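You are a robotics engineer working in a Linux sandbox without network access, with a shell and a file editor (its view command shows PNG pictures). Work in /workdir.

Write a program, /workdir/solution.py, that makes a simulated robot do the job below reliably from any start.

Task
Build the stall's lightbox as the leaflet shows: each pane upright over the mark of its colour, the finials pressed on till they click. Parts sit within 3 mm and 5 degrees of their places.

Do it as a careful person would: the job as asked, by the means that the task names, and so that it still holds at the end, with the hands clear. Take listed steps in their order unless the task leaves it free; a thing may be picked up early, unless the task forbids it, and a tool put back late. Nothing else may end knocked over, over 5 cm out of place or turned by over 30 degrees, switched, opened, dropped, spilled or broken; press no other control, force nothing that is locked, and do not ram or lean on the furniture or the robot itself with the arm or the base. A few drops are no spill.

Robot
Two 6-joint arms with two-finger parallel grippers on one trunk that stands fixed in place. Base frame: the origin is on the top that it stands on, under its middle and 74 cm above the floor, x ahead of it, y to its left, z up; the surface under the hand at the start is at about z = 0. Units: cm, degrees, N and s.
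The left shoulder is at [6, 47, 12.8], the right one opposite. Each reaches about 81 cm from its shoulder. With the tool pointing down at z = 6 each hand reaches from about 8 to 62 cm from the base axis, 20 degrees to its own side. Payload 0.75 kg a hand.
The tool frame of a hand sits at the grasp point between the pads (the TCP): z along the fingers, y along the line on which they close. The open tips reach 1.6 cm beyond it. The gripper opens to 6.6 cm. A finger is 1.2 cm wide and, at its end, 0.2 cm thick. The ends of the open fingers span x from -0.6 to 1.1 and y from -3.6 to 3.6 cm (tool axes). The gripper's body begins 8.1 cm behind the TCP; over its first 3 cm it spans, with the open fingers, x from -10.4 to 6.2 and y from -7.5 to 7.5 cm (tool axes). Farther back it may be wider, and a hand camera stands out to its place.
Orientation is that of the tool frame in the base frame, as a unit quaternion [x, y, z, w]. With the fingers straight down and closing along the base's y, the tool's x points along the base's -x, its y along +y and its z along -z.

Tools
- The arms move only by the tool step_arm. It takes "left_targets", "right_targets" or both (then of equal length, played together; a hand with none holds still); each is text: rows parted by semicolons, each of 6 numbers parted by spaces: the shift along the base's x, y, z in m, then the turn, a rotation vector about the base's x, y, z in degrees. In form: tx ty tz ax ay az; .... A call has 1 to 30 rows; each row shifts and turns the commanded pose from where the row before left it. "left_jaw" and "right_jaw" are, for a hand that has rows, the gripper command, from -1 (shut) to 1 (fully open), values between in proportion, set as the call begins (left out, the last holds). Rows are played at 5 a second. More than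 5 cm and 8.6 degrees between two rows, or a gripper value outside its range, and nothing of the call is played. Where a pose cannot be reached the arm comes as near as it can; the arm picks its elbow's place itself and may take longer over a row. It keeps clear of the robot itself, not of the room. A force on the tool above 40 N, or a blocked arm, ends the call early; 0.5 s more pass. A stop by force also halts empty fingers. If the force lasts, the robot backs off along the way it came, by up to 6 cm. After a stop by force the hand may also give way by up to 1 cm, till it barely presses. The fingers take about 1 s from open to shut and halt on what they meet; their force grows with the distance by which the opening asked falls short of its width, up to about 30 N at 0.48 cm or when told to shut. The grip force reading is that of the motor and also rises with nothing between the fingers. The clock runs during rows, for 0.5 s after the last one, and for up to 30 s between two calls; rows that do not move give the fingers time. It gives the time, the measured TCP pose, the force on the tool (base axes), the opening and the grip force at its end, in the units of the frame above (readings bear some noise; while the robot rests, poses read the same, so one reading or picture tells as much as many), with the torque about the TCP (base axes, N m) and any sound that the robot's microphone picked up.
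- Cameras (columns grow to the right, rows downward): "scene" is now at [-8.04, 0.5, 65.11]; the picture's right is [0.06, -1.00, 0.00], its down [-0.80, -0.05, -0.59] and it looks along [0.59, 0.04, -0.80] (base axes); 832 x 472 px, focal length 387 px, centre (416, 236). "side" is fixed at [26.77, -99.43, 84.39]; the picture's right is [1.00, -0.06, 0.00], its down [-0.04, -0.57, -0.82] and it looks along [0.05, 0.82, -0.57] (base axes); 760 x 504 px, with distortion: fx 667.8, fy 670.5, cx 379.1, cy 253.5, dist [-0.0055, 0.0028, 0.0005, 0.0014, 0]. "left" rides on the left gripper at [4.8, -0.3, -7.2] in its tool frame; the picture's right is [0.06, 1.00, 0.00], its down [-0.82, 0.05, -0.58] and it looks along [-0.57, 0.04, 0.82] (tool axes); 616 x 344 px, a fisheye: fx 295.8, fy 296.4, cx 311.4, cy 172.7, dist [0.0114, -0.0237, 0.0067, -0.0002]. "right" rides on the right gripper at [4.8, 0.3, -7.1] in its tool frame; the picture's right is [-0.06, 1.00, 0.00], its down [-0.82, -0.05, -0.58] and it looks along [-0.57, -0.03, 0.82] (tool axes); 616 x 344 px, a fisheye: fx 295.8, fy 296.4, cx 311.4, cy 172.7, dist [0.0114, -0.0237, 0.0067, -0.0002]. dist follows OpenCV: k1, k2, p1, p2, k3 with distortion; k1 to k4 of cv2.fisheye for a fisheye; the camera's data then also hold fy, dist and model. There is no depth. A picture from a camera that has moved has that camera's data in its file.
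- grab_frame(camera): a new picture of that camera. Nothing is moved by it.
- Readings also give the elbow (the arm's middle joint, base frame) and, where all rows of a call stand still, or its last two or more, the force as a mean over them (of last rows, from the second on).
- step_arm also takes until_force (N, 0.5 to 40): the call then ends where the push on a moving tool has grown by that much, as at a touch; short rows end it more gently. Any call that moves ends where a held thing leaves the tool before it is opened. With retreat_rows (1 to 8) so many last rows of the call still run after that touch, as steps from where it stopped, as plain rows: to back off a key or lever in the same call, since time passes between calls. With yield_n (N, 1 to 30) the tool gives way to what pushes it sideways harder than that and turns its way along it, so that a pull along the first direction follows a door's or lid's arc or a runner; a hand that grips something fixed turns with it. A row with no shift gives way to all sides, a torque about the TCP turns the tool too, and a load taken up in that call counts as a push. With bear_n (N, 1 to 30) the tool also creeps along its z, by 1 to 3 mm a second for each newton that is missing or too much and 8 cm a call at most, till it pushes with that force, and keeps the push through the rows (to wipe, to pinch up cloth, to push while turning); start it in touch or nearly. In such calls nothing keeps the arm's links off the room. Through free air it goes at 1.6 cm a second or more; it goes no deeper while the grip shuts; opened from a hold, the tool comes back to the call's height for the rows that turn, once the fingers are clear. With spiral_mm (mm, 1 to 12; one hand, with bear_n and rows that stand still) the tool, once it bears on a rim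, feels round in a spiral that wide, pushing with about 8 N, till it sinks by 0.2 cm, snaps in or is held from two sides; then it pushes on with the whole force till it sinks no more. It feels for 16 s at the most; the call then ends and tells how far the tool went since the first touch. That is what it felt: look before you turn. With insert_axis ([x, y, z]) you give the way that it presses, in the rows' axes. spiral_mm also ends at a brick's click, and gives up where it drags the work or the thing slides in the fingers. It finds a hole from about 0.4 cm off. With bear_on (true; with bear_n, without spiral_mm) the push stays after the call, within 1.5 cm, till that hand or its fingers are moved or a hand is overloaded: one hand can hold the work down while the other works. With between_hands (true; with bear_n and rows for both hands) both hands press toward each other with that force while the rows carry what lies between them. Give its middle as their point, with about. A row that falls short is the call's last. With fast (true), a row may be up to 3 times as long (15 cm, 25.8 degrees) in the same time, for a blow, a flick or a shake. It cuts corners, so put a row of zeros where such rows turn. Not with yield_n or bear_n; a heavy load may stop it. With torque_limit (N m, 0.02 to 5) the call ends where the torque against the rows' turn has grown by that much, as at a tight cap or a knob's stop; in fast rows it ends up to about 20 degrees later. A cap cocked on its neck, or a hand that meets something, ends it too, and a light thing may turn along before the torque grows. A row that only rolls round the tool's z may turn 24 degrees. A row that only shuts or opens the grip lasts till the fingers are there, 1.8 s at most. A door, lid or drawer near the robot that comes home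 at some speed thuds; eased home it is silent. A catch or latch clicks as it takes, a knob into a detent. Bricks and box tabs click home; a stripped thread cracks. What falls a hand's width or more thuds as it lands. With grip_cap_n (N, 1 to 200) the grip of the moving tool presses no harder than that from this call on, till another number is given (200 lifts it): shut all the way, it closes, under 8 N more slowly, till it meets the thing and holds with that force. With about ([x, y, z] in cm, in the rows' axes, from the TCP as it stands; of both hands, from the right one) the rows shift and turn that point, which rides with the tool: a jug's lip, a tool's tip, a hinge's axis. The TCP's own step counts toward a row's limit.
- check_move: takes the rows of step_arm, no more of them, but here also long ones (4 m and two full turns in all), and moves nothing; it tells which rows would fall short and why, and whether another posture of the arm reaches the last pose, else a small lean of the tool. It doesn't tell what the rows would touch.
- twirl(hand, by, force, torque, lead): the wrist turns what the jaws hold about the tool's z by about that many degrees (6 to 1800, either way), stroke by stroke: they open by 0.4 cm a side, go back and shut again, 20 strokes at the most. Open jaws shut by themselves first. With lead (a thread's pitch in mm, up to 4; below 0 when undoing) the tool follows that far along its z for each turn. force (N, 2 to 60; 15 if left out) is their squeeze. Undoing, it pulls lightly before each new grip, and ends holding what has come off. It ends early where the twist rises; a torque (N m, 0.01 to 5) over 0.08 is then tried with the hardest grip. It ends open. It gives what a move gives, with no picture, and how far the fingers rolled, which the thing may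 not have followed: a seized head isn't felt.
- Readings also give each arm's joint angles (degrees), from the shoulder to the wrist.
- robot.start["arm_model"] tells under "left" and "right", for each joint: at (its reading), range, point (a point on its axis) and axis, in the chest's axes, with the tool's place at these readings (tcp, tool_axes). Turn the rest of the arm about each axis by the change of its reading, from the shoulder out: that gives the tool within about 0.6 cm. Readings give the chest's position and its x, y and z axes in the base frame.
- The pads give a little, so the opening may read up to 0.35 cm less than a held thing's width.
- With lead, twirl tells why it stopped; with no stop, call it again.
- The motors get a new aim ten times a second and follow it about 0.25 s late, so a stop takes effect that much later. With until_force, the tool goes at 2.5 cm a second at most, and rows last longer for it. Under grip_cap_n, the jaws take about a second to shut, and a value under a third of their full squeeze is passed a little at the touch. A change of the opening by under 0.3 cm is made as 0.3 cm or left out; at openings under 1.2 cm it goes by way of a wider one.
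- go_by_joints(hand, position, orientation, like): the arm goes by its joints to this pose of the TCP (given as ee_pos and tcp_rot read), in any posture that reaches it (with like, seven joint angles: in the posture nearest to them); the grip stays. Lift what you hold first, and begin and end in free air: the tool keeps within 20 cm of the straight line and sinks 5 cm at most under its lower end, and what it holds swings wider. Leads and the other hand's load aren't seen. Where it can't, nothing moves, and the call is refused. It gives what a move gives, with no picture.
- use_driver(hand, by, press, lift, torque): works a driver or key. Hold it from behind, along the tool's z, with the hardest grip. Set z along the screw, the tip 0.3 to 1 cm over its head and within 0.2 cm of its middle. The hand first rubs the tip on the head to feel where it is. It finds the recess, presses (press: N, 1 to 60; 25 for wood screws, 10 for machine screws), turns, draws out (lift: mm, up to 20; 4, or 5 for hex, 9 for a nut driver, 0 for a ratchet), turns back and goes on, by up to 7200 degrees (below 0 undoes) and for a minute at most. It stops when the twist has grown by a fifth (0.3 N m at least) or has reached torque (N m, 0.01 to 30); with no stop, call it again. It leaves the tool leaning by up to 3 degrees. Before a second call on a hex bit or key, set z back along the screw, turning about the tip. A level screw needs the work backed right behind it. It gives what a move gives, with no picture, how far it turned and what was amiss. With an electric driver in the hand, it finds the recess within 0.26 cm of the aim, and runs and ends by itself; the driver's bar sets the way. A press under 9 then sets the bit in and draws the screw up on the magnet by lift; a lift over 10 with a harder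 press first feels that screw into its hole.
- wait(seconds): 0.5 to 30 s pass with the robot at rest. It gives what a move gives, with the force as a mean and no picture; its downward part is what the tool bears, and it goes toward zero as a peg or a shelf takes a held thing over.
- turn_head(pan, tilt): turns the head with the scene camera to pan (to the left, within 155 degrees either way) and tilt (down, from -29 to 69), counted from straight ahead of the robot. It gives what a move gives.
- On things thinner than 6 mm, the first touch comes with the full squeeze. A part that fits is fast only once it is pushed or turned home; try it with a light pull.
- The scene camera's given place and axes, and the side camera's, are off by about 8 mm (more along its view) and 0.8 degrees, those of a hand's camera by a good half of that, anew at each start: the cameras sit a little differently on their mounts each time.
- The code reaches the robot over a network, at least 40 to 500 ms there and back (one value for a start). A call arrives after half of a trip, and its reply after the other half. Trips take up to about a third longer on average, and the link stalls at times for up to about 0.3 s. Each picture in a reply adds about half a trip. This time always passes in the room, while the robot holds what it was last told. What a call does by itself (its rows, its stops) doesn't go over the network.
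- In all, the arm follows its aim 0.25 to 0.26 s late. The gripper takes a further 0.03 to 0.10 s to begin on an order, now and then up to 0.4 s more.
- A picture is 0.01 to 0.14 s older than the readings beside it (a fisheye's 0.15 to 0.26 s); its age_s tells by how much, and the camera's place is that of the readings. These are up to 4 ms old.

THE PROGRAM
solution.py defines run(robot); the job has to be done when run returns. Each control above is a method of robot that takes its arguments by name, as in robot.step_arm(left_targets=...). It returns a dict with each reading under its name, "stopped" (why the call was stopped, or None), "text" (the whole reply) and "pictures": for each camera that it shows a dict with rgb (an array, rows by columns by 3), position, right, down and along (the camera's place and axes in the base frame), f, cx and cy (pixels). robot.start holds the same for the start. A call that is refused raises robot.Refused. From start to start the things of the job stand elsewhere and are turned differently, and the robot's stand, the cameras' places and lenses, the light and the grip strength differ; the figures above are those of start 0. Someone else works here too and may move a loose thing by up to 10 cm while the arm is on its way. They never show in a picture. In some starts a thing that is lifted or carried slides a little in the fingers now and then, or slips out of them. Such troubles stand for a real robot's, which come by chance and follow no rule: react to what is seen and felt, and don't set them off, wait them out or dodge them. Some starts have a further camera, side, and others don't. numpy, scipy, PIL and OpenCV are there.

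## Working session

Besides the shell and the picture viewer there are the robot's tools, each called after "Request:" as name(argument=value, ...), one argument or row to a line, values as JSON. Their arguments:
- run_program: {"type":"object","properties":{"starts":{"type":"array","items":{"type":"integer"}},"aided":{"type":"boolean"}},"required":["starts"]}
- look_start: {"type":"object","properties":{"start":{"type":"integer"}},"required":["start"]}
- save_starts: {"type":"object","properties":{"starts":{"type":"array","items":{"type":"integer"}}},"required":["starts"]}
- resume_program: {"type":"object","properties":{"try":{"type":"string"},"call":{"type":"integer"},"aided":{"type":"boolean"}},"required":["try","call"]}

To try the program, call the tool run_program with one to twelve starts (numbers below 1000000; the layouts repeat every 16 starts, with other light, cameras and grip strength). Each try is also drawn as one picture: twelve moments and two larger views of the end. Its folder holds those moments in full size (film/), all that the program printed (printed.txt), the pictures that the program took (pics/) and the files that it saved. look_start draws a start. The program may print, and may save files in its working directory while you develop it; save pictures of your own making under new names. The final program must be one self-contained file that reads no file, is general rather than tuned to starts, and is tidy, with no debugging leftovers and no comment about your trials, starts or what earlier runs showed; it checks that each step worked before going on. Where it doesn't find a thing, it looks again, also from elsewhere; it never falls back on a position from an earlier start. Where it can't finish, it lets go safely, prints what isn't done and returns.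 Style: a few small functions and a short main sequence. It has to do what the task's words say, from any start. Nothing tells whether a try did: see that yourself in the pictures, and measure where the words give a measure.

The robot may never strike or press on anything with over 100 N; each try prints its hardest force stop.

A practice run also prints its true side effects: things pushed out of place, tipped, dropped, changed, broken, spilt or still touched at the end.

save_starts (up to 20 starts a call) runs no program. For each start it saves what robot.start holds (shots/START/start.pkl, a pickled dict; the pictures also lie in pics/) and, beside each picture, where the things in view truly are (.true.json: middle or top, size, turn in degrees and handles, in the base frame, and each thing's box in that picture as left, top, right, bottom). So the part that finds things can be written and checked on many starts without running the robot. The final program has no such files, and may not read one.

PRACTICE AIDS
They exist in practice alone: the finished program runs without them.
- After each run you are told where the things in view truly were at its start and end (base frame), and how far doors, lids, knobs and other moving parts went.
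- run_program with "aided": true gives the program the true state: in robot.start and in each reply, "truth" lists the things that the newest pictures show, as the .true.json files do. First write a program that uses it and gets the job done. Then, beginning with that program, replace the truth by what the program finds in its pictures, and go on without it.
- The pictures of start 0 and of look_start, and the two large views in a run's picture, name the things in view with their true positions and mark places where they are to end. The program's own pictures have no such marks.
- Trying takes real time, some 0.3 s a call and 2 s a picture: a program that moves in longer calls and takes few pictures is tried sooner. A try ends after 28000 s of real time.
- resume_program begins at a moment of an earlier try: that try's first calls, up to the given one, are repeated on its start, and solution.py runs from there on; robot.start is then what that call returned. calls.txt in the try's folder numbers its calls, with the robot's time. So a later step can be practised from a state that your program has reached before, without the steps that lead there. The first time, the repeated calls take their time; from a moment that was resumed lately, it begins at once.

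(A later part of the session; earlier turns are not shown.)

```bash
cd /workdir; cat src/c_parts.py src/d_vision.py
```

```text
# ---------------------------------------------------------------- the kit

BOARD_TOP, PLINTH_TOP = 0.8, 3.9
BOARD_HALF, PLINTH_HALF, PITCH = (16.0, 40.0), 7.4, 5.45
TENON, POST_BODY, PIN, ROOF_PLATE = 1.6, 12.6, 1.9, 0.6
PANE_SIZE = (0.4, 10.0, 12.5)
EAVES = PLINTH_TOP + POST_BODY


def block(x, y, z0, z1, at=(0, 0)):
    """A box with half sizes x and y that reaches from z0 to z1."""
    return shift(at[0], at[1], (z0 + z1) / 2), np.array([x, y, (z1 - z0) / 2])


# A part's origin is the middle of its foot, with z up when it is in place.
BLOCKS = {
    'candle': [block(1.8, 1.8, 0, 4.6), block(0.5, 0.5, 4.6, 6.7)],
    'post': [block(0.9, 0.9, TENON, TENON + POST_BODY), block(0.57, 0.57, 0, TENON),
             block(0.3, 0.3, TENON + POST_BODY, TENON + POST_BODY + PIN)],
    'pane': [block(PANE_SIZE[0] / 2, PANE_SIZE[1] / 2, 0, PANE_SIZE[2])],
    'roof': [block(7.5, 7.5, 0, ROOF_PLATE), block(3.8, 3.8, ROOF_PLATE, 1.6), block(2.2, 2.2, 1.6, 3.0),
             block(0.9, 0.9, 3.0, 5.4)],
    'finial': [block(0.8, 0.8, 0, 2.6)],
}


def cuboid(box):
    return apply(box[0], np.array(list(itertools.product((-1, 1), repeat=3))) * box[1])


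def lathe(*profile):
    """Vertices of a round solid from pairs of radius and height."""
    return np.vstack([(turn(2, np.arange(20) * 18.0) @ [r, 0, z, 1])[:, :3] for r, z in profile])


# The convex solids whose outlines are looked for, with their paint.
SOLIDS = {
    'candle': [(lathe((1.9, 0), (1.9, 4.5)), 'wax'), (lathe((0.3, 4.7), (0.57, 5.3), (0.47, 5.9), (0.08, 6.7)), 'flame')],
    'post': [(cuboid(BLOCKS['post'][0]), 'wood'), (cuboid(BLOCKS['post'][1]), 'wood'),
             (lathe((0.35, 14.2), (0.35, 15.75), (0.17, 16.1)), 'brass')],
    'pane': [(cuboid(BLOCKS['pane'][0]), None)],
    'roof': [(cuboid(BLOCKS['roof'][0]), 'red'), (lathe((1.03, 3.0), (1.03, 4.4), (0.7, 5.4)), 'brass')],
    'finial': [(lathe((0.85, 0), (0.85, 1.7), (0.6, 2.2), (0.15, 2.6)), 'brass')],
}


class Part:
    def __init__(self, kind, pose, colour=None):
        self.kind, self.pose, self.colour, self.placed = kind, pose, colour, False
        self.spread = np.r_[0.5, 0.5, 0.1, 1, 1, 3]

    def edges(self, view):
        boxes = self.boxes()
        return [(*silhouette(view, self.pose, vertices), paint or self.colour, boxes[:k] + boxes[k + 1:])
                for k, (vertices, paint) in enumerate(SOLIDS[self.kind])]

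    def __str__(self):
        return '%s %s' % (self.colour, self.kind) if self.kind == 'pane' else self.kind

    def boxes(self):
        return [(self.pose @ T, half) for T, half in BLOCKS[self.kind]]

    def balls(self, grip):
        """Spheres that cover the part, in the frame of a tool that holds it with that grip."""
        rows = []
        for T, half in BLOCKS[self.kind]:
            r = np.clip(half.min(), 0.7, 1.8)
            axes = [np.linspace(-1, 1, int(np.ceil(h / r / 1.2))) * (h - r) if h > 1.2 * r else [0] for h in half]
            rows += [np.r_[apply(grip @ T, p), r] for p in itertools.product(*axes)]
        return np.array(rows)


FLOOR = [block(100, 150, -10, 0), block(*BOARD_HALF, 0, BOARD_TOP)]
FURNITURE = [block(7.8, 7.8, 0, PLINTH_TOP),
             (shift(17, 0, 0) @ turn(1, 32) @ shift(3, 0, 16), np.array([3, 24, 16])),
             block(5, 150, 0, 120, (40, 0)), block(13, 11, 0, 9, (-2, -54))]
MAST = shift(0, 0, 0) @ turn(1, -9) @ shift(z=35), np.array([4, 4, 35])
QUARTERS = turn(2, np.arange(4) * 90.0)
CORNERS = QUARTERS @ shift(-PITCH, -PITCH, PLINTH_TOP - TENON)


# ---------------------------------------------------------------- seeing

# How far a colour may stray from a paint, and the paint's shades from shadow to gloss, relative to white.
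PAINTS = {
    'red': (0.24, [(0.42, 0.05, 0.05), (0.82, 0.17, 0.15), (0.82, 0.48, 0.44)]),
    'brass': (0.2, [(0.3, 0.19, 0.04), (0.8, 0.57, 0.12), (1.1, 0.98, 0.45)]),
    'wax': (0.2, [(0.45, 0.4, 0.32), (1.14, 1.12, 1.06)]),
    'flame': (0.2, [(0.45, 0.33, 0.12), (0.85, 0.7, 0.33), (1.05, 0.98, 0.55)]),
    'wood': (0.12, [(0.06, 0.025, 0.015), (0.2, 0.09, 0.05), (0.42, 0.25, 0.17)]),
    'black': (0.15, [(0, 0, 0), (0.25, 0.25, 0.25)]),
    'pink': (0.15, [(0.5, 0.3, 0.38), (0.95, 0.62, 0.75), (1.09, 0.87, 0.95)]),
    'yellow': (0.18, [(0.58, 0.53, 0.23), (0.95, 0.88, 0.47), (1.1, 1.06, 0.72)]),
    'orange': (0.18, [(0.58, 0.36, 0.09), (0.97, 0.7, 0.24), (1.12, 0.92, 0.44)]),
    'green': (0.2, [(0.26, 0.4, 0.15), (0.55, 0.76, 0.33), (0.86, 1.03, 0.64)]),
}


@functools.cache
def paint_table(paint):
    tolerance, shades = PAINTS[paint]
    colours = np.indices((64, 64, 64)).reshape(3, -1).T / 50
    shades = np.linspace(shades[:-1], shades[1:], 12).reshape(-1, 3)
    dim = np.eye(3) - 0.4 / 3
    stray = cdist(colours @ dim, shades @ dim).min(1)
    return np.float32(np.clip(1.15 - stray / tolerance, 0, 1)).reshape(64, 64, 64)


def likeness(rgb, paint):
    """How well white-balanced colours match a paint, from 0 to 1."""
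    cell = np.clip(rgb * 50 + 0.5, 0, 63).astype(int)
    return paint_table(paint)[cell[..., 0], cell[..., 1], cell[..., 2]]


def sample(image, pixels):
    flat = np.float32(pixels).reshape(-1, 2)
    flat = np.pad(flat, ((0, -len(flat) % 1000 + 1000), (0, 0))).reshape(-1, 1000, 2)
    found = cv2.remap(image, flat, None, cv2.INTER_LINEAR, borderMode=cv2.BORDER_REPLICATE)
    return found.reshape((-1,) + image.shape[2:])[:pixels.size // 2].reshape(pixels.shape[:-1] + image.shape[2:])


class View:
    """A white-balanced picture with the pose of its camera."""

    def __init__(self, picture, pose, spread, arm=None):
        rgb = np.float32(picture['rgb'])
        few = rgb[::4, ::4].reshape(-1, 3)
        self.rgb = rgb / np.median(few[few.min(1) >= np.percentile(few.min(1), 84)], axis=0)
        self.pose, self.spread, self.arm = pose, np.array(spread, float), arm
        self.focal = np.array([picture['f'], picture.get('fy', picture['f'])])
        self.centre = np.array([picture['cx'], picture['cy']])
        self.bend = np.r_[picture['dist'][3::-1], 1] if picture.get('model') == 'fisheye' else None
        self.balls, self.fingers = np.zeros((0, 4)), np.zeros(rgb.shape[:2], np.uint8)
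        self.carried, self.maps = {}, {}

    def of(self, thing):
        """This view, its camera moved along with a thing that has been carried on since."""
        view = copy.copy(self)
        view.pose = self.carried.get(thing, np.eye(4)) @ self.pose
        return view

    def cover_fingers(self, mount, gap):
        """Marks where the camera's own fingers are in the picture."""
        corners = np.vstack([FINGERTIP, FINGER_REST]) + [0, gap / 2, 0]
        rim = np.linspace(corners, np.roll(corners, -1, axis=0), 5, axis=1).reshape(-1, 3)
        self.fingers = np.zeros_like(self.fingers)
        for mirror in (1, -1):
            polygon = [np.int32(self.pixels(apply(self.pose @ inv(mount), rim * [1, mirror, 1])))]
            cv2.polylines(cv2.fillPoly(self.fingers, polygon, 1), polygon, True, 1, 7)

    @property
    def eye(self):
        return self.pose[:3, 3]

    def pixels(self, points):
        v = (points - self.eye) @ self.pose[:3, :3]
        if self.bend is None:
            return v[..., :2] / np.maximum(v[..., 2:], 1e-3) * self.focal + self.centre
        t = np.arctan2(norm(v[..., :2], axis=-1), v[..., 2])
        return unit(v[..., :2]) * (t * np.polyval(self.bend, np.minimum(t * t, 2)))[..., None] * self.focal + self.centre

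    def rays(self, pixels):
        w = (np.asarray(pixels, float) - self.centre) / self.focal
        r = norm(w, axis=-1, keepdims=True)
        t = np.arctan(r) if self.bend is None else r
        for _ in range(0 if self.bend is None else 5):
            t = r / np.polyval(self.bend, t * t)
        return np.concatenate([unit(w) * np.sin(t), np.cos(t)], -1) @ self.pose[:3, :3].T

    def on_level(self, pixels, z):
        rays = self.rays(pixels)
        return self.eye + rays * (z - self.eye[2]) / np.minimum(rays[..., 2:], -1e-3)

    def painted(self, paint):
        if paint not in self.maps:
            self.maps[paint] = likeness(self.rgb, paint)
        return self.maps[paint]

    def frames(self, pixels, margin=6):
        inside = (pixels > margin) & (pixels < np.array(self.rgb.shape[1::-1]) - margin)
        return inside.all(-1) & ((self.bend is None) | (norm(pixels - self.centre, axis=-1) < 300))

    def shows(self, points, boxes=()):
        """Which points are in the picture and not behind an arm or a box."""
        pixels = self.pixels(points)
        column, row = np.clip(pixels, 0, np.array(self.fingers.shape[::-1]) - 1).astype(int).T
        return self.frames(pixels) & (self.fingers[row, column] == 0) & ~hidden(self.eye, points, self.balls, boxes)


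def hidden(eye, points, balls, boxes):
    """Which points lie behind a sphere or a box, as seen from the eye."""
    rays, ranges = unit(points - eye), norm(points - eye, axis=1)[:, None]
    to_ball = balls[:, :3] - eye
    along = rays @ to_ball.T
    behind = ((along > 0) & (along < ranges + 0.3) & ((to_ball ** 2).sum(1) - along ** 2 < balls[:, 3] ** 2)).any(1)
    if not boxes:
        return behind
    T, half = np.array([b[0] for b in boxes]), np.array([b[1] for b in boxes]) - 0.04
    local = np.einsum('bi,bij->bj', eye - T[:, :3, 3], T[:, :3, :3])
    slope = 1 / ((rays @ np.hstack(T[:, :3, :3])).reshape(len(points), -1, 3) + 1e-9)
    near, far = (-half - local) * slope, (half - local) * slope
    enter, leave = np.minimum(near, far).max(2), np.maximum(near, far).min(2)
    return behind | ((enter < leave) & (enter > 0) & (enter < ranges - 0.1)).any(1)


def along_edges(view, pose, starts, ends, spacing=4.0):
    """Points about `spacing` pixels apart on edges, and the edges' directions there."""
    lengths = norm(view.pixels(apply(pose, ends)) - view.pixels(apply(pose, starts)), axis=1)
    reach = np.r_[0, np.cumsum(np.minimum(lengths, 400))]
    marks = np.arange(spacing / 2, reach[-1], spacing)
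    i = np.searchsorted(reach, marks) - 1
    share = (marks - reach[i]) / (reach[i + 1] - reach[i])
    keep = (lengths[i] < 12) | (np.minimum(share, 1 - share) * lengths[i] > 2)
    return (starts[i] + share[:, None] * (ends - starts)[i])[keep], unit(ends - starts)[i][keep]


def silhouette(view, pose, vertices):
    """Edges round a convex solid as the camera sees it, with the solid on their right in the picture."""
    v = apply(inv(view.pose) @ pose, vertices)
    ahead = unit(unit(v).mean(0))
    right = unit(np.cross(Y, ahead))
    flat = np.c_[v @ right, v @ np.cross(ahead, right)] / (v @ ahead)[:, None]
    hull = cv2.convexHull(np.float32(flat * 1000), returnPoints=False)[:, 0]
    return vertices[hull], vertices[np.roll(hull, -1)]


def normals_in(view, points, directions):
    """Pixels of edge points, and the normals there that point away from the edge's right."""
    pixels = view.pixels(points)
    tangents = unit(view.pixels(points + 0.02 * directions) - pixels)
    return pixels, tangents[:, ::-1] * [1, -1]


def outline(view, thing, others=()):
    """The thing's visible edges: (points in its own frame, directions, paint on their right) each."""
    found = []
    for starts, ends, paint, boxes in thing.edges(view):
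        points, directions = along_edges(view, thing.pose, starts, ends)
        if len(points):
            seen = view.shows(apply(thing.pose, points), boxes + [b for o in others if o is not thing for b in o.boxes()])
            if seen.any():
                found.append((points[seen], directions[seen], paint))
    return found


def trace(view, thing, others, reach):
    """Finds the thing's edges within `reach` pixels: points, pixels found, normals, and how many were sought."""
    found, sought = [(np.zeros((0, 3)), np.zeros((0, 2)), np.zeros((0, 2)))], 0
    steps = np.arange(-reach - 3, reach + 3.01, 0.5)
    for points, directions, paint in outline(view, thing, others):
        pixels, normals = normals_in(view, apply(thing.pose, points), directions @ thing.pose[:3, :3].T)
        line = pixels[:, None] + steps[:, None] * normals[:, None]
        profile = np.mean([sample(view.rgb, line + d * normals[:, None, ::-1] * [1, -1]) for d in (-1.3, 0, 1.3)], axis=0)
        # The lens blurs linear light, so an edge lies where that changes fastest.
        sharp, slope = (norm(gaussian_filter1d(p, 1.6, axis=1, order=1), axis=2) for p in (profile ** 2.2, profile))
        match = likeness(profile, paint)
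        before, at, after = sharp[:, 4:-6], sharp[:, 5:-5], sharp[:, 6:-4]
        inside, outside = np.maximum(match[:, :-10], match[:, 1:-9]), np.minimum(match[:, 8:-2], match[:, 10:])
        step = inside - outside * (0.3 if paint == 'wax' else 1)
        score = (at >= before) * (at > after) * step * np.minimum(slope[:, 5:-5] / 0.03, 1)
        rows, best = np.arange(len(points)), (score * (1 - 0.4 * (steps[5:-5] / reach) ** 2)).argmax(1)
        a, b, c = before[rows, best], at[rows, best], after[rows, best]
        offset = steps[5 + best] + 0.25 * (a - c) / np.minimum(a - 2 * b + c, -1e-9)
        good = score[rows, best] > 0.25
        found.append((points[good], (pixels + offset[:, None] * normals)[good], normals[good]))
        sought += len(points)
    return [np.vstack(column) for column in zip(*found)] + [sought]


def adjust(views, things, others=(), reaches=(6, 3, 2)):
    """Moves cameras and things, within their spreads, till the things' edges fit the pictures.

    Each gets `doubt`, the covariance of its pose; each thing also `fit`, the share of its edge
    points that lie on an edge in the pictures, and `support`, their number.
    """
    items = list(views) + list(things)
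    begin = [item.pose for item in items]
    prior = [inv(np.diag(i.spread ** 2) if np.ndim(i.spread) == 1 else i.spread) for i in items]
    slots = {id(item): slice(6 * k, 6 * k + 6) for k, item in enumerate(items)}
    for reach in reaches:
        traced = [(v, t, *trace(v.of(t), t, list(things) + list(others), reach)) for v in views for t in things]
        for _ in range(3):
            H, g = np.zeros((6 * len(items),) * 2), np.zeros(6 * len(items))
            for item, start, weight in zip(items, begin, prior):
                s = slots[id(item)]
                H[s, s], g[s] = weight, weight @ gap_between(item.pose, start)
            hits = {id(t): np.zeros(2) for t in things}
            for view, thing, points, targets, normals, sought in traced:
                P = apply(thing.pose, points)
                at = view.of(thing).pixels(P + np.vstack([np.zeros(3), np.eye(3) * 0.01])[:, None])
                miss = ((targets - at[0]) * normals).sum(1)
                slope = ((at[1:] - at[0]) * normals).sum(2).T / 0.01
                J = np.zeros((len(P), len(g)))
                for item, sign in ((thing, 1), (view, -1)):
                    J[:, slots[id(item)]] = sign * np.c_[slope, np.radians(np.cross(P - item.pose[:3, 3], slope))]
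                weight = 2.5 / (1 + len(P) / 80) / (1 + (miss / (0.3 * reach)) ** 2)
                # An outline may also look evenly swollen or shrunk by a fraction of a pixel.
                swell, firmness = J.T @ weight, weight.sum() + 10
                H += J.T @ (J * weight[:, None]) - np.outer(swell, swell) / firmness
                g += J.T @ (miss * weight) - swell * (miss @ weight) / firmness
                hits[id(thing)] += (np.abs(miss) < 1.3).sum(), sought
            step = np.linalg.solve(H, g)
            for item in items:
                item.pose = moved(item.pose, step[slots[id(item)]])
    covariance = inv(H)
    for item in items:
        item.doubt = covariance[slots[id(item)], slots[id(item)]]
    for thing in things:
        thing.support, thing.fit = hits[id(thing)][0], hits[id(thing)][0] / max(1, hits[id(thing)][1])


def contrast(views, thing, others, poses, depth):
    """For poses near its own, how much more the thing's paint shows just inside its edges than just outside."""
    total, count = np.zeros(len(poses)), 1e-9
    for view in (v.of(thing) for v in views):
        for points, directions, paint in outline(view, thing, others):
            step = len(points) // 40 + 1
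            rays = points[::step] - apply(inv(thing.pose), view.eye)
            out = depth * unit(np.cross(directions[::step], rays))
            blur = 0.5 * depth * view.focal[0] / norm(rays, axis=1).mean()
            image = cv2.GaussianBlur(view.painted(paint), (0, 0), min(blur, 12))
            inside, outside = (sample(image, view.pixels(apply(poses, points[::step] + d))) for d in (-out, out))
            total, count = total + step * (inside - outside).sum(1), count + step * len(rays)
    return total / count


def search(views, thing, others, ways, depths=(0.7, 0.4, 0.2)):
    """Moves a thing to where it stands out best; `ways` are rows of shift and turn, each a likely move."""
    start, best, random = thing.pose, np.zeros((1, len(ways))), np.random.default_rng(0)
    for k, depth in enumerate(depths):
        cloud = np.vstack([best, random.choice(best, 500) + random.normal(size=(500, len(ways))) * 0.4 ** k])
        poses = moved(start, cloud @ ways)
        score = contrast(views, thing, others, poses, depth) - 0.012 * (cloud ** 2).sum(1)
        best, thing.pose = cloud[np.argsort(-score)[:8]], poses[score.argmax()]
    return score.max()


def grid(step, *extents):
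    """Shifts a step apart, up to these extents along x, y and z."""
    return np.array(list(itertools.product(*[np.arange(-int(e / step), int(e / step) + 1) * step for e in extents])))


def square(half_x, half_y, z, T=np.eye(4), inward=True):
    """Edges of a level rectangle; seen from above, its inside (or else its outside) is on their right."""
    corners = apply(T, [[half_x, half_y, z], [half_x, -half_y, z], [-half_x, -half_y, z], [-half_x, half_y, z]])
    corners = corners if inward else corners[::-1]
    return corners, np.roll(corners, -1, axis=0)


class Plinth:
    """The plinth as a target: the edges of its colour marks, its sockets and its far corners."""
    pose, spread = np.eye(4), np.full(6, 1e-4)

    def boxes(self):
        return [block(PLINTH_HALF, PLINTH_HALF, 0, PLINTH_TOP)]

    def edges(self, view):
        pieces = []
        for Q in turn(2, np.arange(4) * 90.0):
            far = apply(inv(self.pose @ Q), view.eye)[0] < 5
            starts, ends = square(0.545, 3.57, PLINTH_TOP, Q @ shift(6.59), False)
            pieces += [(starts[[0, 1, 3]], ends[[0, 1, 3]]) if far else (starts, ends),
                       square(0.66, 0.66, PLINTH_TOP, Q @ shift(PITCH, PITCH), False)]
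            if far:
                rim = apply(Q, [[PLINTH_HALF, y, PLINTH_TOP] for y in (PLINTH_HALF, 4, -4, -PLINTH_HALF)])
                pieces.append((rim[::2], rim[1::2]))
        return [(*map(np.vstack, zip(*pieces)), 'red', [])]


# The outline of a fingertip as its own camera sees it, in the tool frame, with y counted from the pad.
FINGERTIP = np.array([[1.32, 0.81, -0.31], [0.89, 0.0, 1.71], [-0.1, -0.04, 1.63], [-0.86, 0.12, -1.01]])
FINGER_REST = np.array([[-2.6, 0.3, -7], [-1, 7, -7.5], [3.6, 7, -5], [2.8, 3.4, -2.4], [1.9, 1.8, -2.3]])


class Fingertips:
    spread = np.r_[[0.8] * 3, [0.5] * 3]

    def __init__(self, pose, gap):
        self.pose, self.gap = pose, gap

    def boxes(self):
        return []

    def edges(self, view):
        line = FINGERTIP + [0, self.gap / 2, 0]
        other = line[::-1] * [1, -1, 1]
        return [(np.vstack([line[1:], other[1:]]), np.vstack([line[:-1], other[:-1]]), 'black', [])]


def pose_miss(predicted, seen, doubt):
    return np.linalg.solve(np.linalg.cholesky(doubt), gap_between(predicted, seen))


def calibrate(arm):
    """Fits the arm's joint zeros, camera mount and foot to all that its camera has seen."""
    play = np.diag(np.r_[[0.1] * 3, [0.25] * 3] ** 2)

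    def misses(error):
        mount = arm.mount(error)
        cameras = arm.tool(np.array([q for q, _, _ in arm.sightings]), error) @ mount
        return np.concatenate([error / CALIBRATION_SPREAD]
                              + [pose_miss(T, seen, doubt + play) for T, (_, seen, doubt) in zip(cameras, arm.sightings)]
                              + [pose_miss(inv(mount), seen, doubt + play / 25) for seen, doubt in arm.finger_sightings])

    arm.error = least_squares(misses, arm.error, loss='soft_l1', f_scale=2, max_nfev=25).x
```

```bash
cd /workdir; cat src/e_bench.py src/f_survey.py src/g_plan.py
```

```text
# ---------------------------------------------------------------- the workbench

MARGIN = 2.5


class Bench:
    """Both arms and all that is known of the things round them."""

    def __init__(self, robot):
        self.robot = robot
        self.arms = [Arm(robot, name) for name in SIDES]
        self.arms[0].partner, self.arms[1].partner = self.arms[::-1]
        self.plinth, self.parts, self.posts = Plinth(), [], {}
        self.head = np.eye(4)
        self.random = np.random.default_rng(0)

    def sync(self):
        for arm in self.arms:
            if arm.held:
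                arm.held.pose = arm.load_pose()

    def body(self, arm, q=None):
        """The arm's spheres as rows of x, y, z and radius."""
        centres, radii = arm.balls(arm.q if q is None else q)
        return np.c_[centres.reshape(-1, 3), np.tile(radii, len(centres))]

    def obstacles(self, *but):
        self.sync()
        return FLOOR + FURNITURE + [(self.arms[0].base @ MAST[0], MAST[1])] + [b for p in self.parts if p not in but for b in p.boxes()]

    def room(self, arm, postures, boxes, gap=None, load=None, balls=None, margin=0.0):
        """For each posture, the distance from the arm and its load to the nearest box or sphere.

        The margin swells all of the arm but its fingers.
        """
        centres, radii = arm.balls(postures, gap, load)
        radii = radii + margin * (radii >= 1.5)
        free = box_distance(centres, boxes).min(2)
        if balls is not None:
            free = np.minimum(free, (cdist(centres.reshape(-1, 3), balls[:, :3]) - balls[:, 3] - 1.5).min(1).reshape(free.shape))
        return (free - radii).min(1)

    def apart(self, arm, postures, other_postures, gap):
        """The least distance between the arm and its partner, each in any of its postures."""
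        (a, radii), (b, _) = arm.balls(postures, gap), arm.partner.balls(other_postures, gap)
        return min((cdist(p, r) - radii - radii[:, None]).min() for p in a for r in b)

    def route(self, arm, goal):
        """Corners of a way from the arm's aim to a posture that keeps clear of everything, or None."""
        if slack(goal) < 0:
            return None
        boxes, balls = self.obstacles(arm.held), self.body(arm.partner)
        load = arm.held.balls(arm.grip) if arm.held else None
        ends = np.array([arm.aim, goal])
        at_ends, tips = self.room(arm, ends, boxes, load=load, balls=balls), arm.tool(ends)[:, :3, 3]

        def free(a, b):
            way = np.linspace(a, b, int((np.abs(b - a) * [1, 1, 1, 0.4, 0.4, 0.25]).sum() / 3) + 3)
            for part in (way[len(way) // 2::5], way):
                near_end = at_ends - 0.3 + 0.2 * cdist(arm.tool(part)[:, :3, 3], tips)
                if (self.room(arm, part, boxes, load=load, balls=balls) < np.minimum(near_end.min(1), MARGIN)).any():
                    return False
            return True

        def length(way):
            return (np.abs(np.diff(way, axis=0)) * [1, 1, 1, 0.6, 0.6, 0.6]).max(1).sum()

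        if free(*ends):
            return [goal]
        trees = [[ends[:1]], [ends[1:]]]
        for attempt in range(500):
            own, far = trees[attempt % 2], trees[1 - attempt % 2]
            way = own[self.random.integers(len(own)) // 2]
            toward = way[-1] + self.random.uniform(0, 0.7) * (far[0][0] - way[-1]) * self.random.uniform(0, 1, 6)
            via = toward + self.random.normal([0, -5, 0, 0, 0, 0], [7, 9, 12, 10, 12, 10]) * self.random.uniform(0.4, 2)
            via = np.clip(via, *JOINT_RANGE.T)
            if free(way[-1], via):
                own.append(np.vstack([way, via]))
                for back in sorted(far, key=lambda w: length(np.vstack([w, via])))[:3]:
                    if free(via, back[-1]):
                        whole = list(np.vstack([own[-1], back[::-1]])[::1 - 2 * (attempt % 2)])
                        for k in range(len(whole) - 2, 0, -1):
                            if free(whole[k - 1], whole[k + 1]):
                                del whole[k]
                        return whole[1:]
        return None

    def make_way(self, arm, postures):
        """Parks the other arm if it stands near any of these postures."""
        load = arm.held.balls(arm.grip) if arm.held else None
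        if self.room(arm, postures, [block(1, 1, -99, -98)], OPEN, load, self.body(arm.partner)).min() < 2:
            self.park(arm.partner)

    def travel(self, arm, goal, **options):
        way = self.route(arm, goal)
        if way is None and not arm.partner.held and not self.parked(arm.partner):
            self.park(arm.partner)
            way = self.route(arm, goal)
        if way is None:
            raise Trouble('no free way for the %s arm' % arm.name)
        arm.follow(way, **options)

    def rest_posture(self, arm):
        return joints(arm.side, shift(30, 47 * arm.side, 28) @ DOWN)

    def parked(self, arm):
        return np.abs(arm.aim - self.rest_posture(arm)).max() < 2

    def park(self, arm):
        if not self.parked(arm):
            way = self.route(arm, self.rest_posture(arm))
            if way is None:
                raise Trouble('the %s arm cannot get clear' % arm.name)
            arm.follow(way, opening=None if arm.held else OPEN)

    def look(self, arm):
        """A picture of the arm's camera."""
        self.sync()
        picture = self.robot.grab_frame(camera=arm.name)['pictures'][arm.name]
        view = View(picture, arm.tool() @ arm.mount(), np.r_[[0.25] * 3, [0.6] * 3], arm)
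        view.balls = self.body(arm.partner)
        view.cover_fingers(arm.mount(), arm.gap)
        if arm.gap > OPEN - 0.2:
            arm.open_view = copy.copy(view)
        return view

    def visible(self, arm, postures, points, boxes):
        """Which share of the points the camera of an open hand would see from each posture."""
        view, shares = copy.copy(arm.open_view), []
        view.balls = self.body(arm.partner)
        for view.pose in arm.tool(postures) @ arm.mount():
            shares.append(view.shows(points, boxes).mean())
        return np.array(shares)

    def overview(self):
        """A picture of the scene camera, its pose fitted to the plinth once that is known."""
        picture = self.robot.grab_frame(camera='scene')['pictures']['scene']
        view = View(picture, self.head @ camera_pose(picture), np.r_[0.8, 0.8, 0.8, 0.8, 0.8, 0.8])
        view.balls = np.vstack([self.body(arm) for arm in self.arms])
        return view

    def viewpoints(self, arm, target, distances, elevations, aside=10):
        """Postures in which the arm's camera looks at a point and the arm is clear of things."""
        stands = np.array([turn(0, -90 - e) @ shift(z=-d) @ turn(2, roll) @ turn(0, -aside)
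                           for e in elevations for d in distances for roll in range(0, 360, 45)])
        cameras = shift(*target) @ turn(2, np.arange(0, 360, 12.0))[:, None] @ stands
        q = arm.posture(cameras.reshape(-1, 4, 4) @ inv(arm.mount()))
        q = q[slack(q) > 4]
        return q[self.room(arm, q, self.obstacles(), OPEN) > 2] if len(q) else q


# ---------------------------------------------------------------- finding things

def patches(view, paint, z, step=0.25, extent=(30, 60)):
    """Connected patches of a paint, as seen on level z: an array of x and y for each, largest first."""
    cells = grid(step, *extent, 0) + [0, 0, z]
    pixels = view.pixels(cells)
    mask = (sample(view.painted(paint), pixels) > 0.5) & view.frames(pixels, 2)
    count, labels = cv2.connectedComponents(np.uint8(mask).reshape(2 * int(extent[0] / step) + 1, -1))
    return sorted((cells[labels.ravel() == k, :2] for k in range(1, count)), key=len, reverse=True)


def square_pose(patch):
    """Pose of the smallest rectangle round a patch, turned by at most 45 degrees."""
    centre, _, yaw = cv2.minAreaRect(np.float32(patch))
    return shift(*centre) @ turn(2, (yaw + 45) % 90 - 45)


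def find_plinth(bench):
    """Sets the plinth's frame from a scene picture."""
    view = bench.overview()
    view.pose, view.spread = shift(-35) @ view.pose, np.full(6, 1e-4)
    candidates = []
    for patch in patches(view, 'red', PLINTH_TOP)[:5]:
        plinth = Plinth()
        plinth.pose, plinth.spread = square_pose(patch), np.r_[2, 2, 0.01, 0.01, 0.01, 5]
        search([view], plinth, [], np.diag([1.2, 1.2, 0, 0, 0, 2]), (0.5, 0.3, 0.25))
        adjust([view], [plinth], reaches=(3, 2))
        candidates.append(plinth)
    best = max(candidates, key=lambda p: p.support, default=None)
    if best is None or best.fit < 0.4:
        raise Trouble('the plinth is not in view')
    bench.head = inv(best.pose) @ shift(-35)
    for arm in bench.arms:
        arm.base = bench.head


def sight_plinth(bench, view):
    """Keeps a camera pose that was fitted to the plinth, for the calibration of its arm."""
    if bench.plinth.support > 60 and bench.plinth.fit > 0.6:
        view.arm.sightings.append((view.arm.q, view.pose, view.doubt))
        calibrate(view.arm)
        return True
    return False


def sight_fingers(arm, view):
    own = copy.copy(view)
    own.pose, own.spread, own.balls, own.fingers = np.eye(4), np.full(6, 1e-4), np.zeros((0, 4)), 0 * view.fingers
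    tips = Fingertips(inv(arm.nominal_mount), arm.gap)
    search([own], tips, [], np.diag([0.5, 0.5, 1, 0, 0, 0]), (0.3, 0.2, 0.12))
    adjust([own], [tips], reaches=(8, 4, 2))
    if tips.fit > 0.7:
        arm.finger_sightings = [(tips.pose, tips.doubt)]


def calibrate_on_plinth(bench, arm):
    """Shows the plinth to the arm's camera from postures that differ widely."""
    options = bench.viewpoints(arm, (0, 0, PLINTH_TOP), (24, 30), (45, 60, 75), 14)
    options = options[(bench.room(arm, options, bench.obstacles(), balls=bench.body(arm.partner)) > 5)
                      & (arm.tool(options)[:, 2, 3] > 17)]
    been = [arm.aim]
    for _ in range(8):
        apart = cdist(options * [2, 1, 1, 1, 1, 1], np.array(been) * [2, 1, 1, 1, 1, 1])
        been.append(options[(np.minimum(apart.min(1), 70) - 0.3 * apart[:, -1]).argmax() if been[1:] else apart.argmin()])
        bench.travel(arm, been[-1])
        view = bench.look(arm)
        seems = Plinth()
        search([view], seems, [], np.diag([1.5, 1.5, 0, 0, 0, 2]), (0.5, 0.4, 0.3))
        view.pose, view.spread = inv(seems.pose) @ view.pose, np.r_[1, 1, 1, 3, 3, 3]
        adjust([view], [bench.plinth], reaches=(8, 5, 3, 2))
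        sight_fingers(arm, view)
        sight_plinth(bench, view)
        if len(arm.sightings) >= 4 and arm.finger_sightings:
            return
    raise Trouble('the %s camera could not be calibrated' % arm.name)


# ---------------------------------------------------------------- choosing a hand and a grasp

def grasps(points, azimuths, steepest, depth, cost):
    """Tool poses in a part's frame that pinch it at these points, and what each costs."""
    rows = list(itertools.product(points, azimuths, range(-steepest, steepest + 1, 10)))
    return (np.array([shift(*p) @ turn(2, a) @ turn(1, t) @ DOWN @ shift(-PAD, 0, -depth) for p, a, t in rows]),
            np.array([cost(p, abs(t)) for p, _, t in rows]))


ROUND = range(0, 360, 20)
GRASPS = {
    'candle': grasps([(0, 0, 3)], ROUND, 70, 0.3, lambda p, t: t / 40),
    'post': grasps([(0, 0, z) for z in (5, 7, 9, 11, 13)], range(0, 360, 90), 90, 0.3, lambda p, t: p[2] / 8 + t / 80),
    'pane': grasps([(0, y, z) for y in (-3.2, -1.6, 0, 1.6, 3.2) for z in (10, 11.3)], (90, 270), 80, 0.2,
                   lambda p, t: abs(p[1]) / 5 + t / 60),
    'roof': grasps([(0, 0, 4.3)], ROUND, 40, 0.6, lambda p, t: t / 20),
    'finial': grasps([(0, 0, 1.2)], (0, 180), 90, 1.1, lambda p, t: abs(t - 50) / 40),
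}
# For each kind: the opening to reach for it, its width, the turns that leave it the same,
# and how far over its joint it arrives.
OPENING = {'candle': 6.4, 'post': 3.4, 'pane': 2.2, 'roof': 4.6, 'finial': 3.2}
WIDTH = {'candle': 3.8, 'post': 1.8, 'pane': 0.4, 'roof': 2.05, 'finial': 1.7}
SYMMETRY = {'candle': ROUND, 'post': (0,), 'pane': (0, 180), 'roof': range(0, 360, 90), 'finial': ROUND}
HOVER = {'candle': 1.5, 'post': 1.5, 'pane': PIN + 1, 'roof': 1.5, 'finial': 1.5}
BACK, LIFT, LET_GO = shift(z=-6), shift(z=3.5), 1.4
DETOUR = 1.5

# A place for a part: `entry` is how far over it the part first meets what takes it, and
# `corners` are the posts that it goes onto or between.
Place = collections.namedtuple('Place', 'kind colour pose entry corners')
# `early` is how far over the goal a pane is let go, to slide down its grooves. Without a place, the
# part is only set down at the goal. With `giver`, a grasp and a pose, the other hand brings it first.
Plan = collections.namedtuple('Plan', 'cost arm part grasp place goal early giver', defaults=(0, None))


def rate(bench, arm, part, stations, gaps):
    """The cost of each row of tool poses that one arm is to pass through; infinite where it cannot."""
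    q = arm.posture(np.stack(stations, 1))
    spare = slack(q).min(1)
    cost = np.where((spare > 2.5) & (np.abs(np.diff(q, axis=1)).max((1, 2)) < 45), 4 / spare, np.inf)
    boxes, tightest = bench.obstacles(part), np.full(len(q), 9.0)
    for k, gap in enumerate(gaps):
        good = np.flatnonzero(np.isfinite(cost))
        if len(good):
            floor, room = (bench.room(arm, q[good, k], some, gap, margin=0.6) for some in (FLOOR, boxes[len(FLOOR):]))
            cost[good[(room <= 0) | (floor < -0.1)]] = np.inf
            tightest[good] = np.minimum(tightest[good], np.abs(room))
    return cost + 1 / (tightest + 0.4)


def rate_picks(bench, arm, part, poses):
    """The cost of each grasp with which the arm may take the part at each of these poses: (poses, grasps)."""
    grasp = GRASPS[part.kind][0]
    clear = (box_distance(apply(grasp, HAND_BALLS[:, :3]), BLOCKS[part.kind]).min(2) - HAND_BALLS[:, 3]).min(1) > 0.5
    at = (np.array(poses)[:, None] @ grasp).reshape(-1, 4, 4)
    cost = rate(bench, arm, part, [at, at @ BACK, LIFT @ at], (OPENING[part.kind], OPEN, WIDTH[part.kind]))
    return np.where(clear, cost.reshape(len(poses), -1), np.inf)


def placings(bench, arm, part, places):
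    """For each grasp, the best plan to bring the part, held so, into one of the places."""
    grasp, cost = GRASPS[part.kind]
    width, options, costs = WIDTH[part.kind], [], []
    for place in places:
        for spin, early in itertools.product(SYMMETRY[part.kind], (0, 1, 2, 3) if part.kind == 'pane' else (0,)):
            at = place.pose @ turn(2, spin) @ grasp
            heights = (place.entry + HOVER[part.kind], early, (place.entry + early) / 2)
            costs.append(cost + early / 2 + rate(bench, arm, part, [shift(z=z) @ at for z in heights] + [shift(z=early) @ at @ BACK],
                                                 (width, width + LET_GO, width, width + LET_GO)))
            options.append((place, place.pose @ turn(2, spin), early))
    return [Plan(c.min(), arm, part, G, *options[c.argmin()]) for G, c in zip(grasp, np.transpose(costs))]


def handover(bench, part, pick_costs, endings):
    """The best plan in which one hand picks the part up and passes it to the hand that places it."""
    taker, grasp = endings[0].arm, GRASPS[part.kind][0]
    giver, balls = taker.partner, hand_balls(OPENING[part.kind])
    middle = BLOCKS[part.kind][0][0]
    meetings = np.array([shift(x, y, z) @ turn(2, yaw) @ turn(0, lean) @ inv(middle) for x in (-16, -8) for y in (-12, 0, 12)
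                         for z in (20, 28) for yaw in range(0, 360, 30) for lean in (-40, 0, 40)])
    meetings = meetings[[(box_distance(apply(T, part.balls(np.eye(4))[:, :3]), bench.obstacles(part))).min() > 4 for T in meetings]]
    pairs = []
    for ending in sorted(endings, key=lambda plan: plan.cost)[:30]:
        for k in np.argsort(pick_costs)[:150]:
            apart = (cdist(apply(grasp[k], balls[:, :3]), apply(ending.grasp, balls[:, :3])) - balls[:, 3] - balls[:, 3:]).min()
            if apart > 1:
                pairs.append((ending.cost + pick_costs[k] + 1 / apart, k, ending))
    best = Plan(np.inf, *[None] * 5)
    for cost, k, ending in sorted(pairs, key=lambda pair: pair[0])[:25]:
        holds = ((giver, meetings @ grasp[k]), (taker, meetings @ ending.grasp))
        total = cost + DETOUR + sum(rate(bench, arm, part, [at, at @ BACK], (OPEN, OPEN)) - 0.3 for arm, at in holds)
        for m in np.argsort(total)[:5]:
            q = [arm.posture(np.array([at[m], at[m] @ BACK])) for arm, at in holds]
            if total[m] < best.cost and bench.apart(giver, *q, OPENING[part.kind]) > 0.8:
                best = ending._replace(cost=total[m], giver=(grasp[k], meetings[m]))
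    return best


def set_down(bench, part, pick_costs, endings):
    """The best plan to set the part down, as it lies, on a free spot from which it can be placed."""
    level = shift(z=BOARD_TOP) @ resting(part)
    spots = np.array([shift(x, y) @ turn(2, yaw) @ level for x in (-13, -6, 1) for y in range(-24, 25, 6) for yaw in range(0, 360, 30)])
    reach = norm(part.balls(np.eye(4))[:, :2], axis=1).max() + 3.5
    spots = spots[box_distance(spots[:, :3, 3] + Z, bench.obstacles(part)[len(FLOOR):]).min(1) > reach]
    best = Plan(np.inf, *[None] * 5)
    if len(spots):
        there = {arm: rate_picks(bench, arm, part, spots) for arm in bench.arms}
        onward = np.min([(there[arm] + [plan.cost for plan in endings[arm]]).min(1) for arm in bench.arms], axis=0)
        for arm in bench.arms:
            total = pick_costs[arm] + there[arm] + onward[:, None] + DETOUR
            s, g = np.unravel_index(total.argmin(), total.shape)
            if total[s, g] < best.cost:
                best = Plan(total[s, g], arm, part, GRASPS[part.kind][0][g], None, spots[s])
    return best


def resting(part):
    """The pose in which the part stands or lies on a level top at z = 0."""
    if part.pose[2, 2] > 0.7:
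        return np.eye(4)
    return shift(z=WIDTH[part.kind] / 2) @ turn(1, 90)


def choose(bench, parts, places):
    """The best plan that takes one of these like parts to one of these places, or nearer to it."""
    found = []
    for part in parts:
        if part is parts[0]:
            endings = {arm: placings(bench, arm, part, places) for arm in bench.arms}
        endings = {arm: [plan._replace(part=part) for plan in endings[arm]] for arm in bench.arms}
        picks = {arm: rate_picks(bench, arm, part, [part.pose])[0] for arm in bench.arms}
        direct = min((plan._replace(cost=plan.cost + cost) for arm in bench.arms for plan, cost in zip(endings[arm], picks[arm])),
                     key=lambda plan: plan.cost)
        found.append((direct, picks, endings))
    options = [direct for direct, _, _ in found]
    floor = min(plan.cost for arm in bench.arms for plan in found[0][2][arm])
    if min(plan.cost for plan in options) > floor + DETOUR + 1:
        for direct, picks, endings in found:
            if direct.part.kind in ('pane', 'post'):
                options += [handover(bench, direct.part, picks[arm.partner], endings[arm]) for arm in bench.arms]
            else:
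                options.append(set_down(bench, direct.part, picks, endings))
    best = min(options, key=lambda plan: plan.cost)
    if not np.isfinite(best.cost):
        raise Trouble('no hand can bring the %s to its place' % parts[0])
    return best
```

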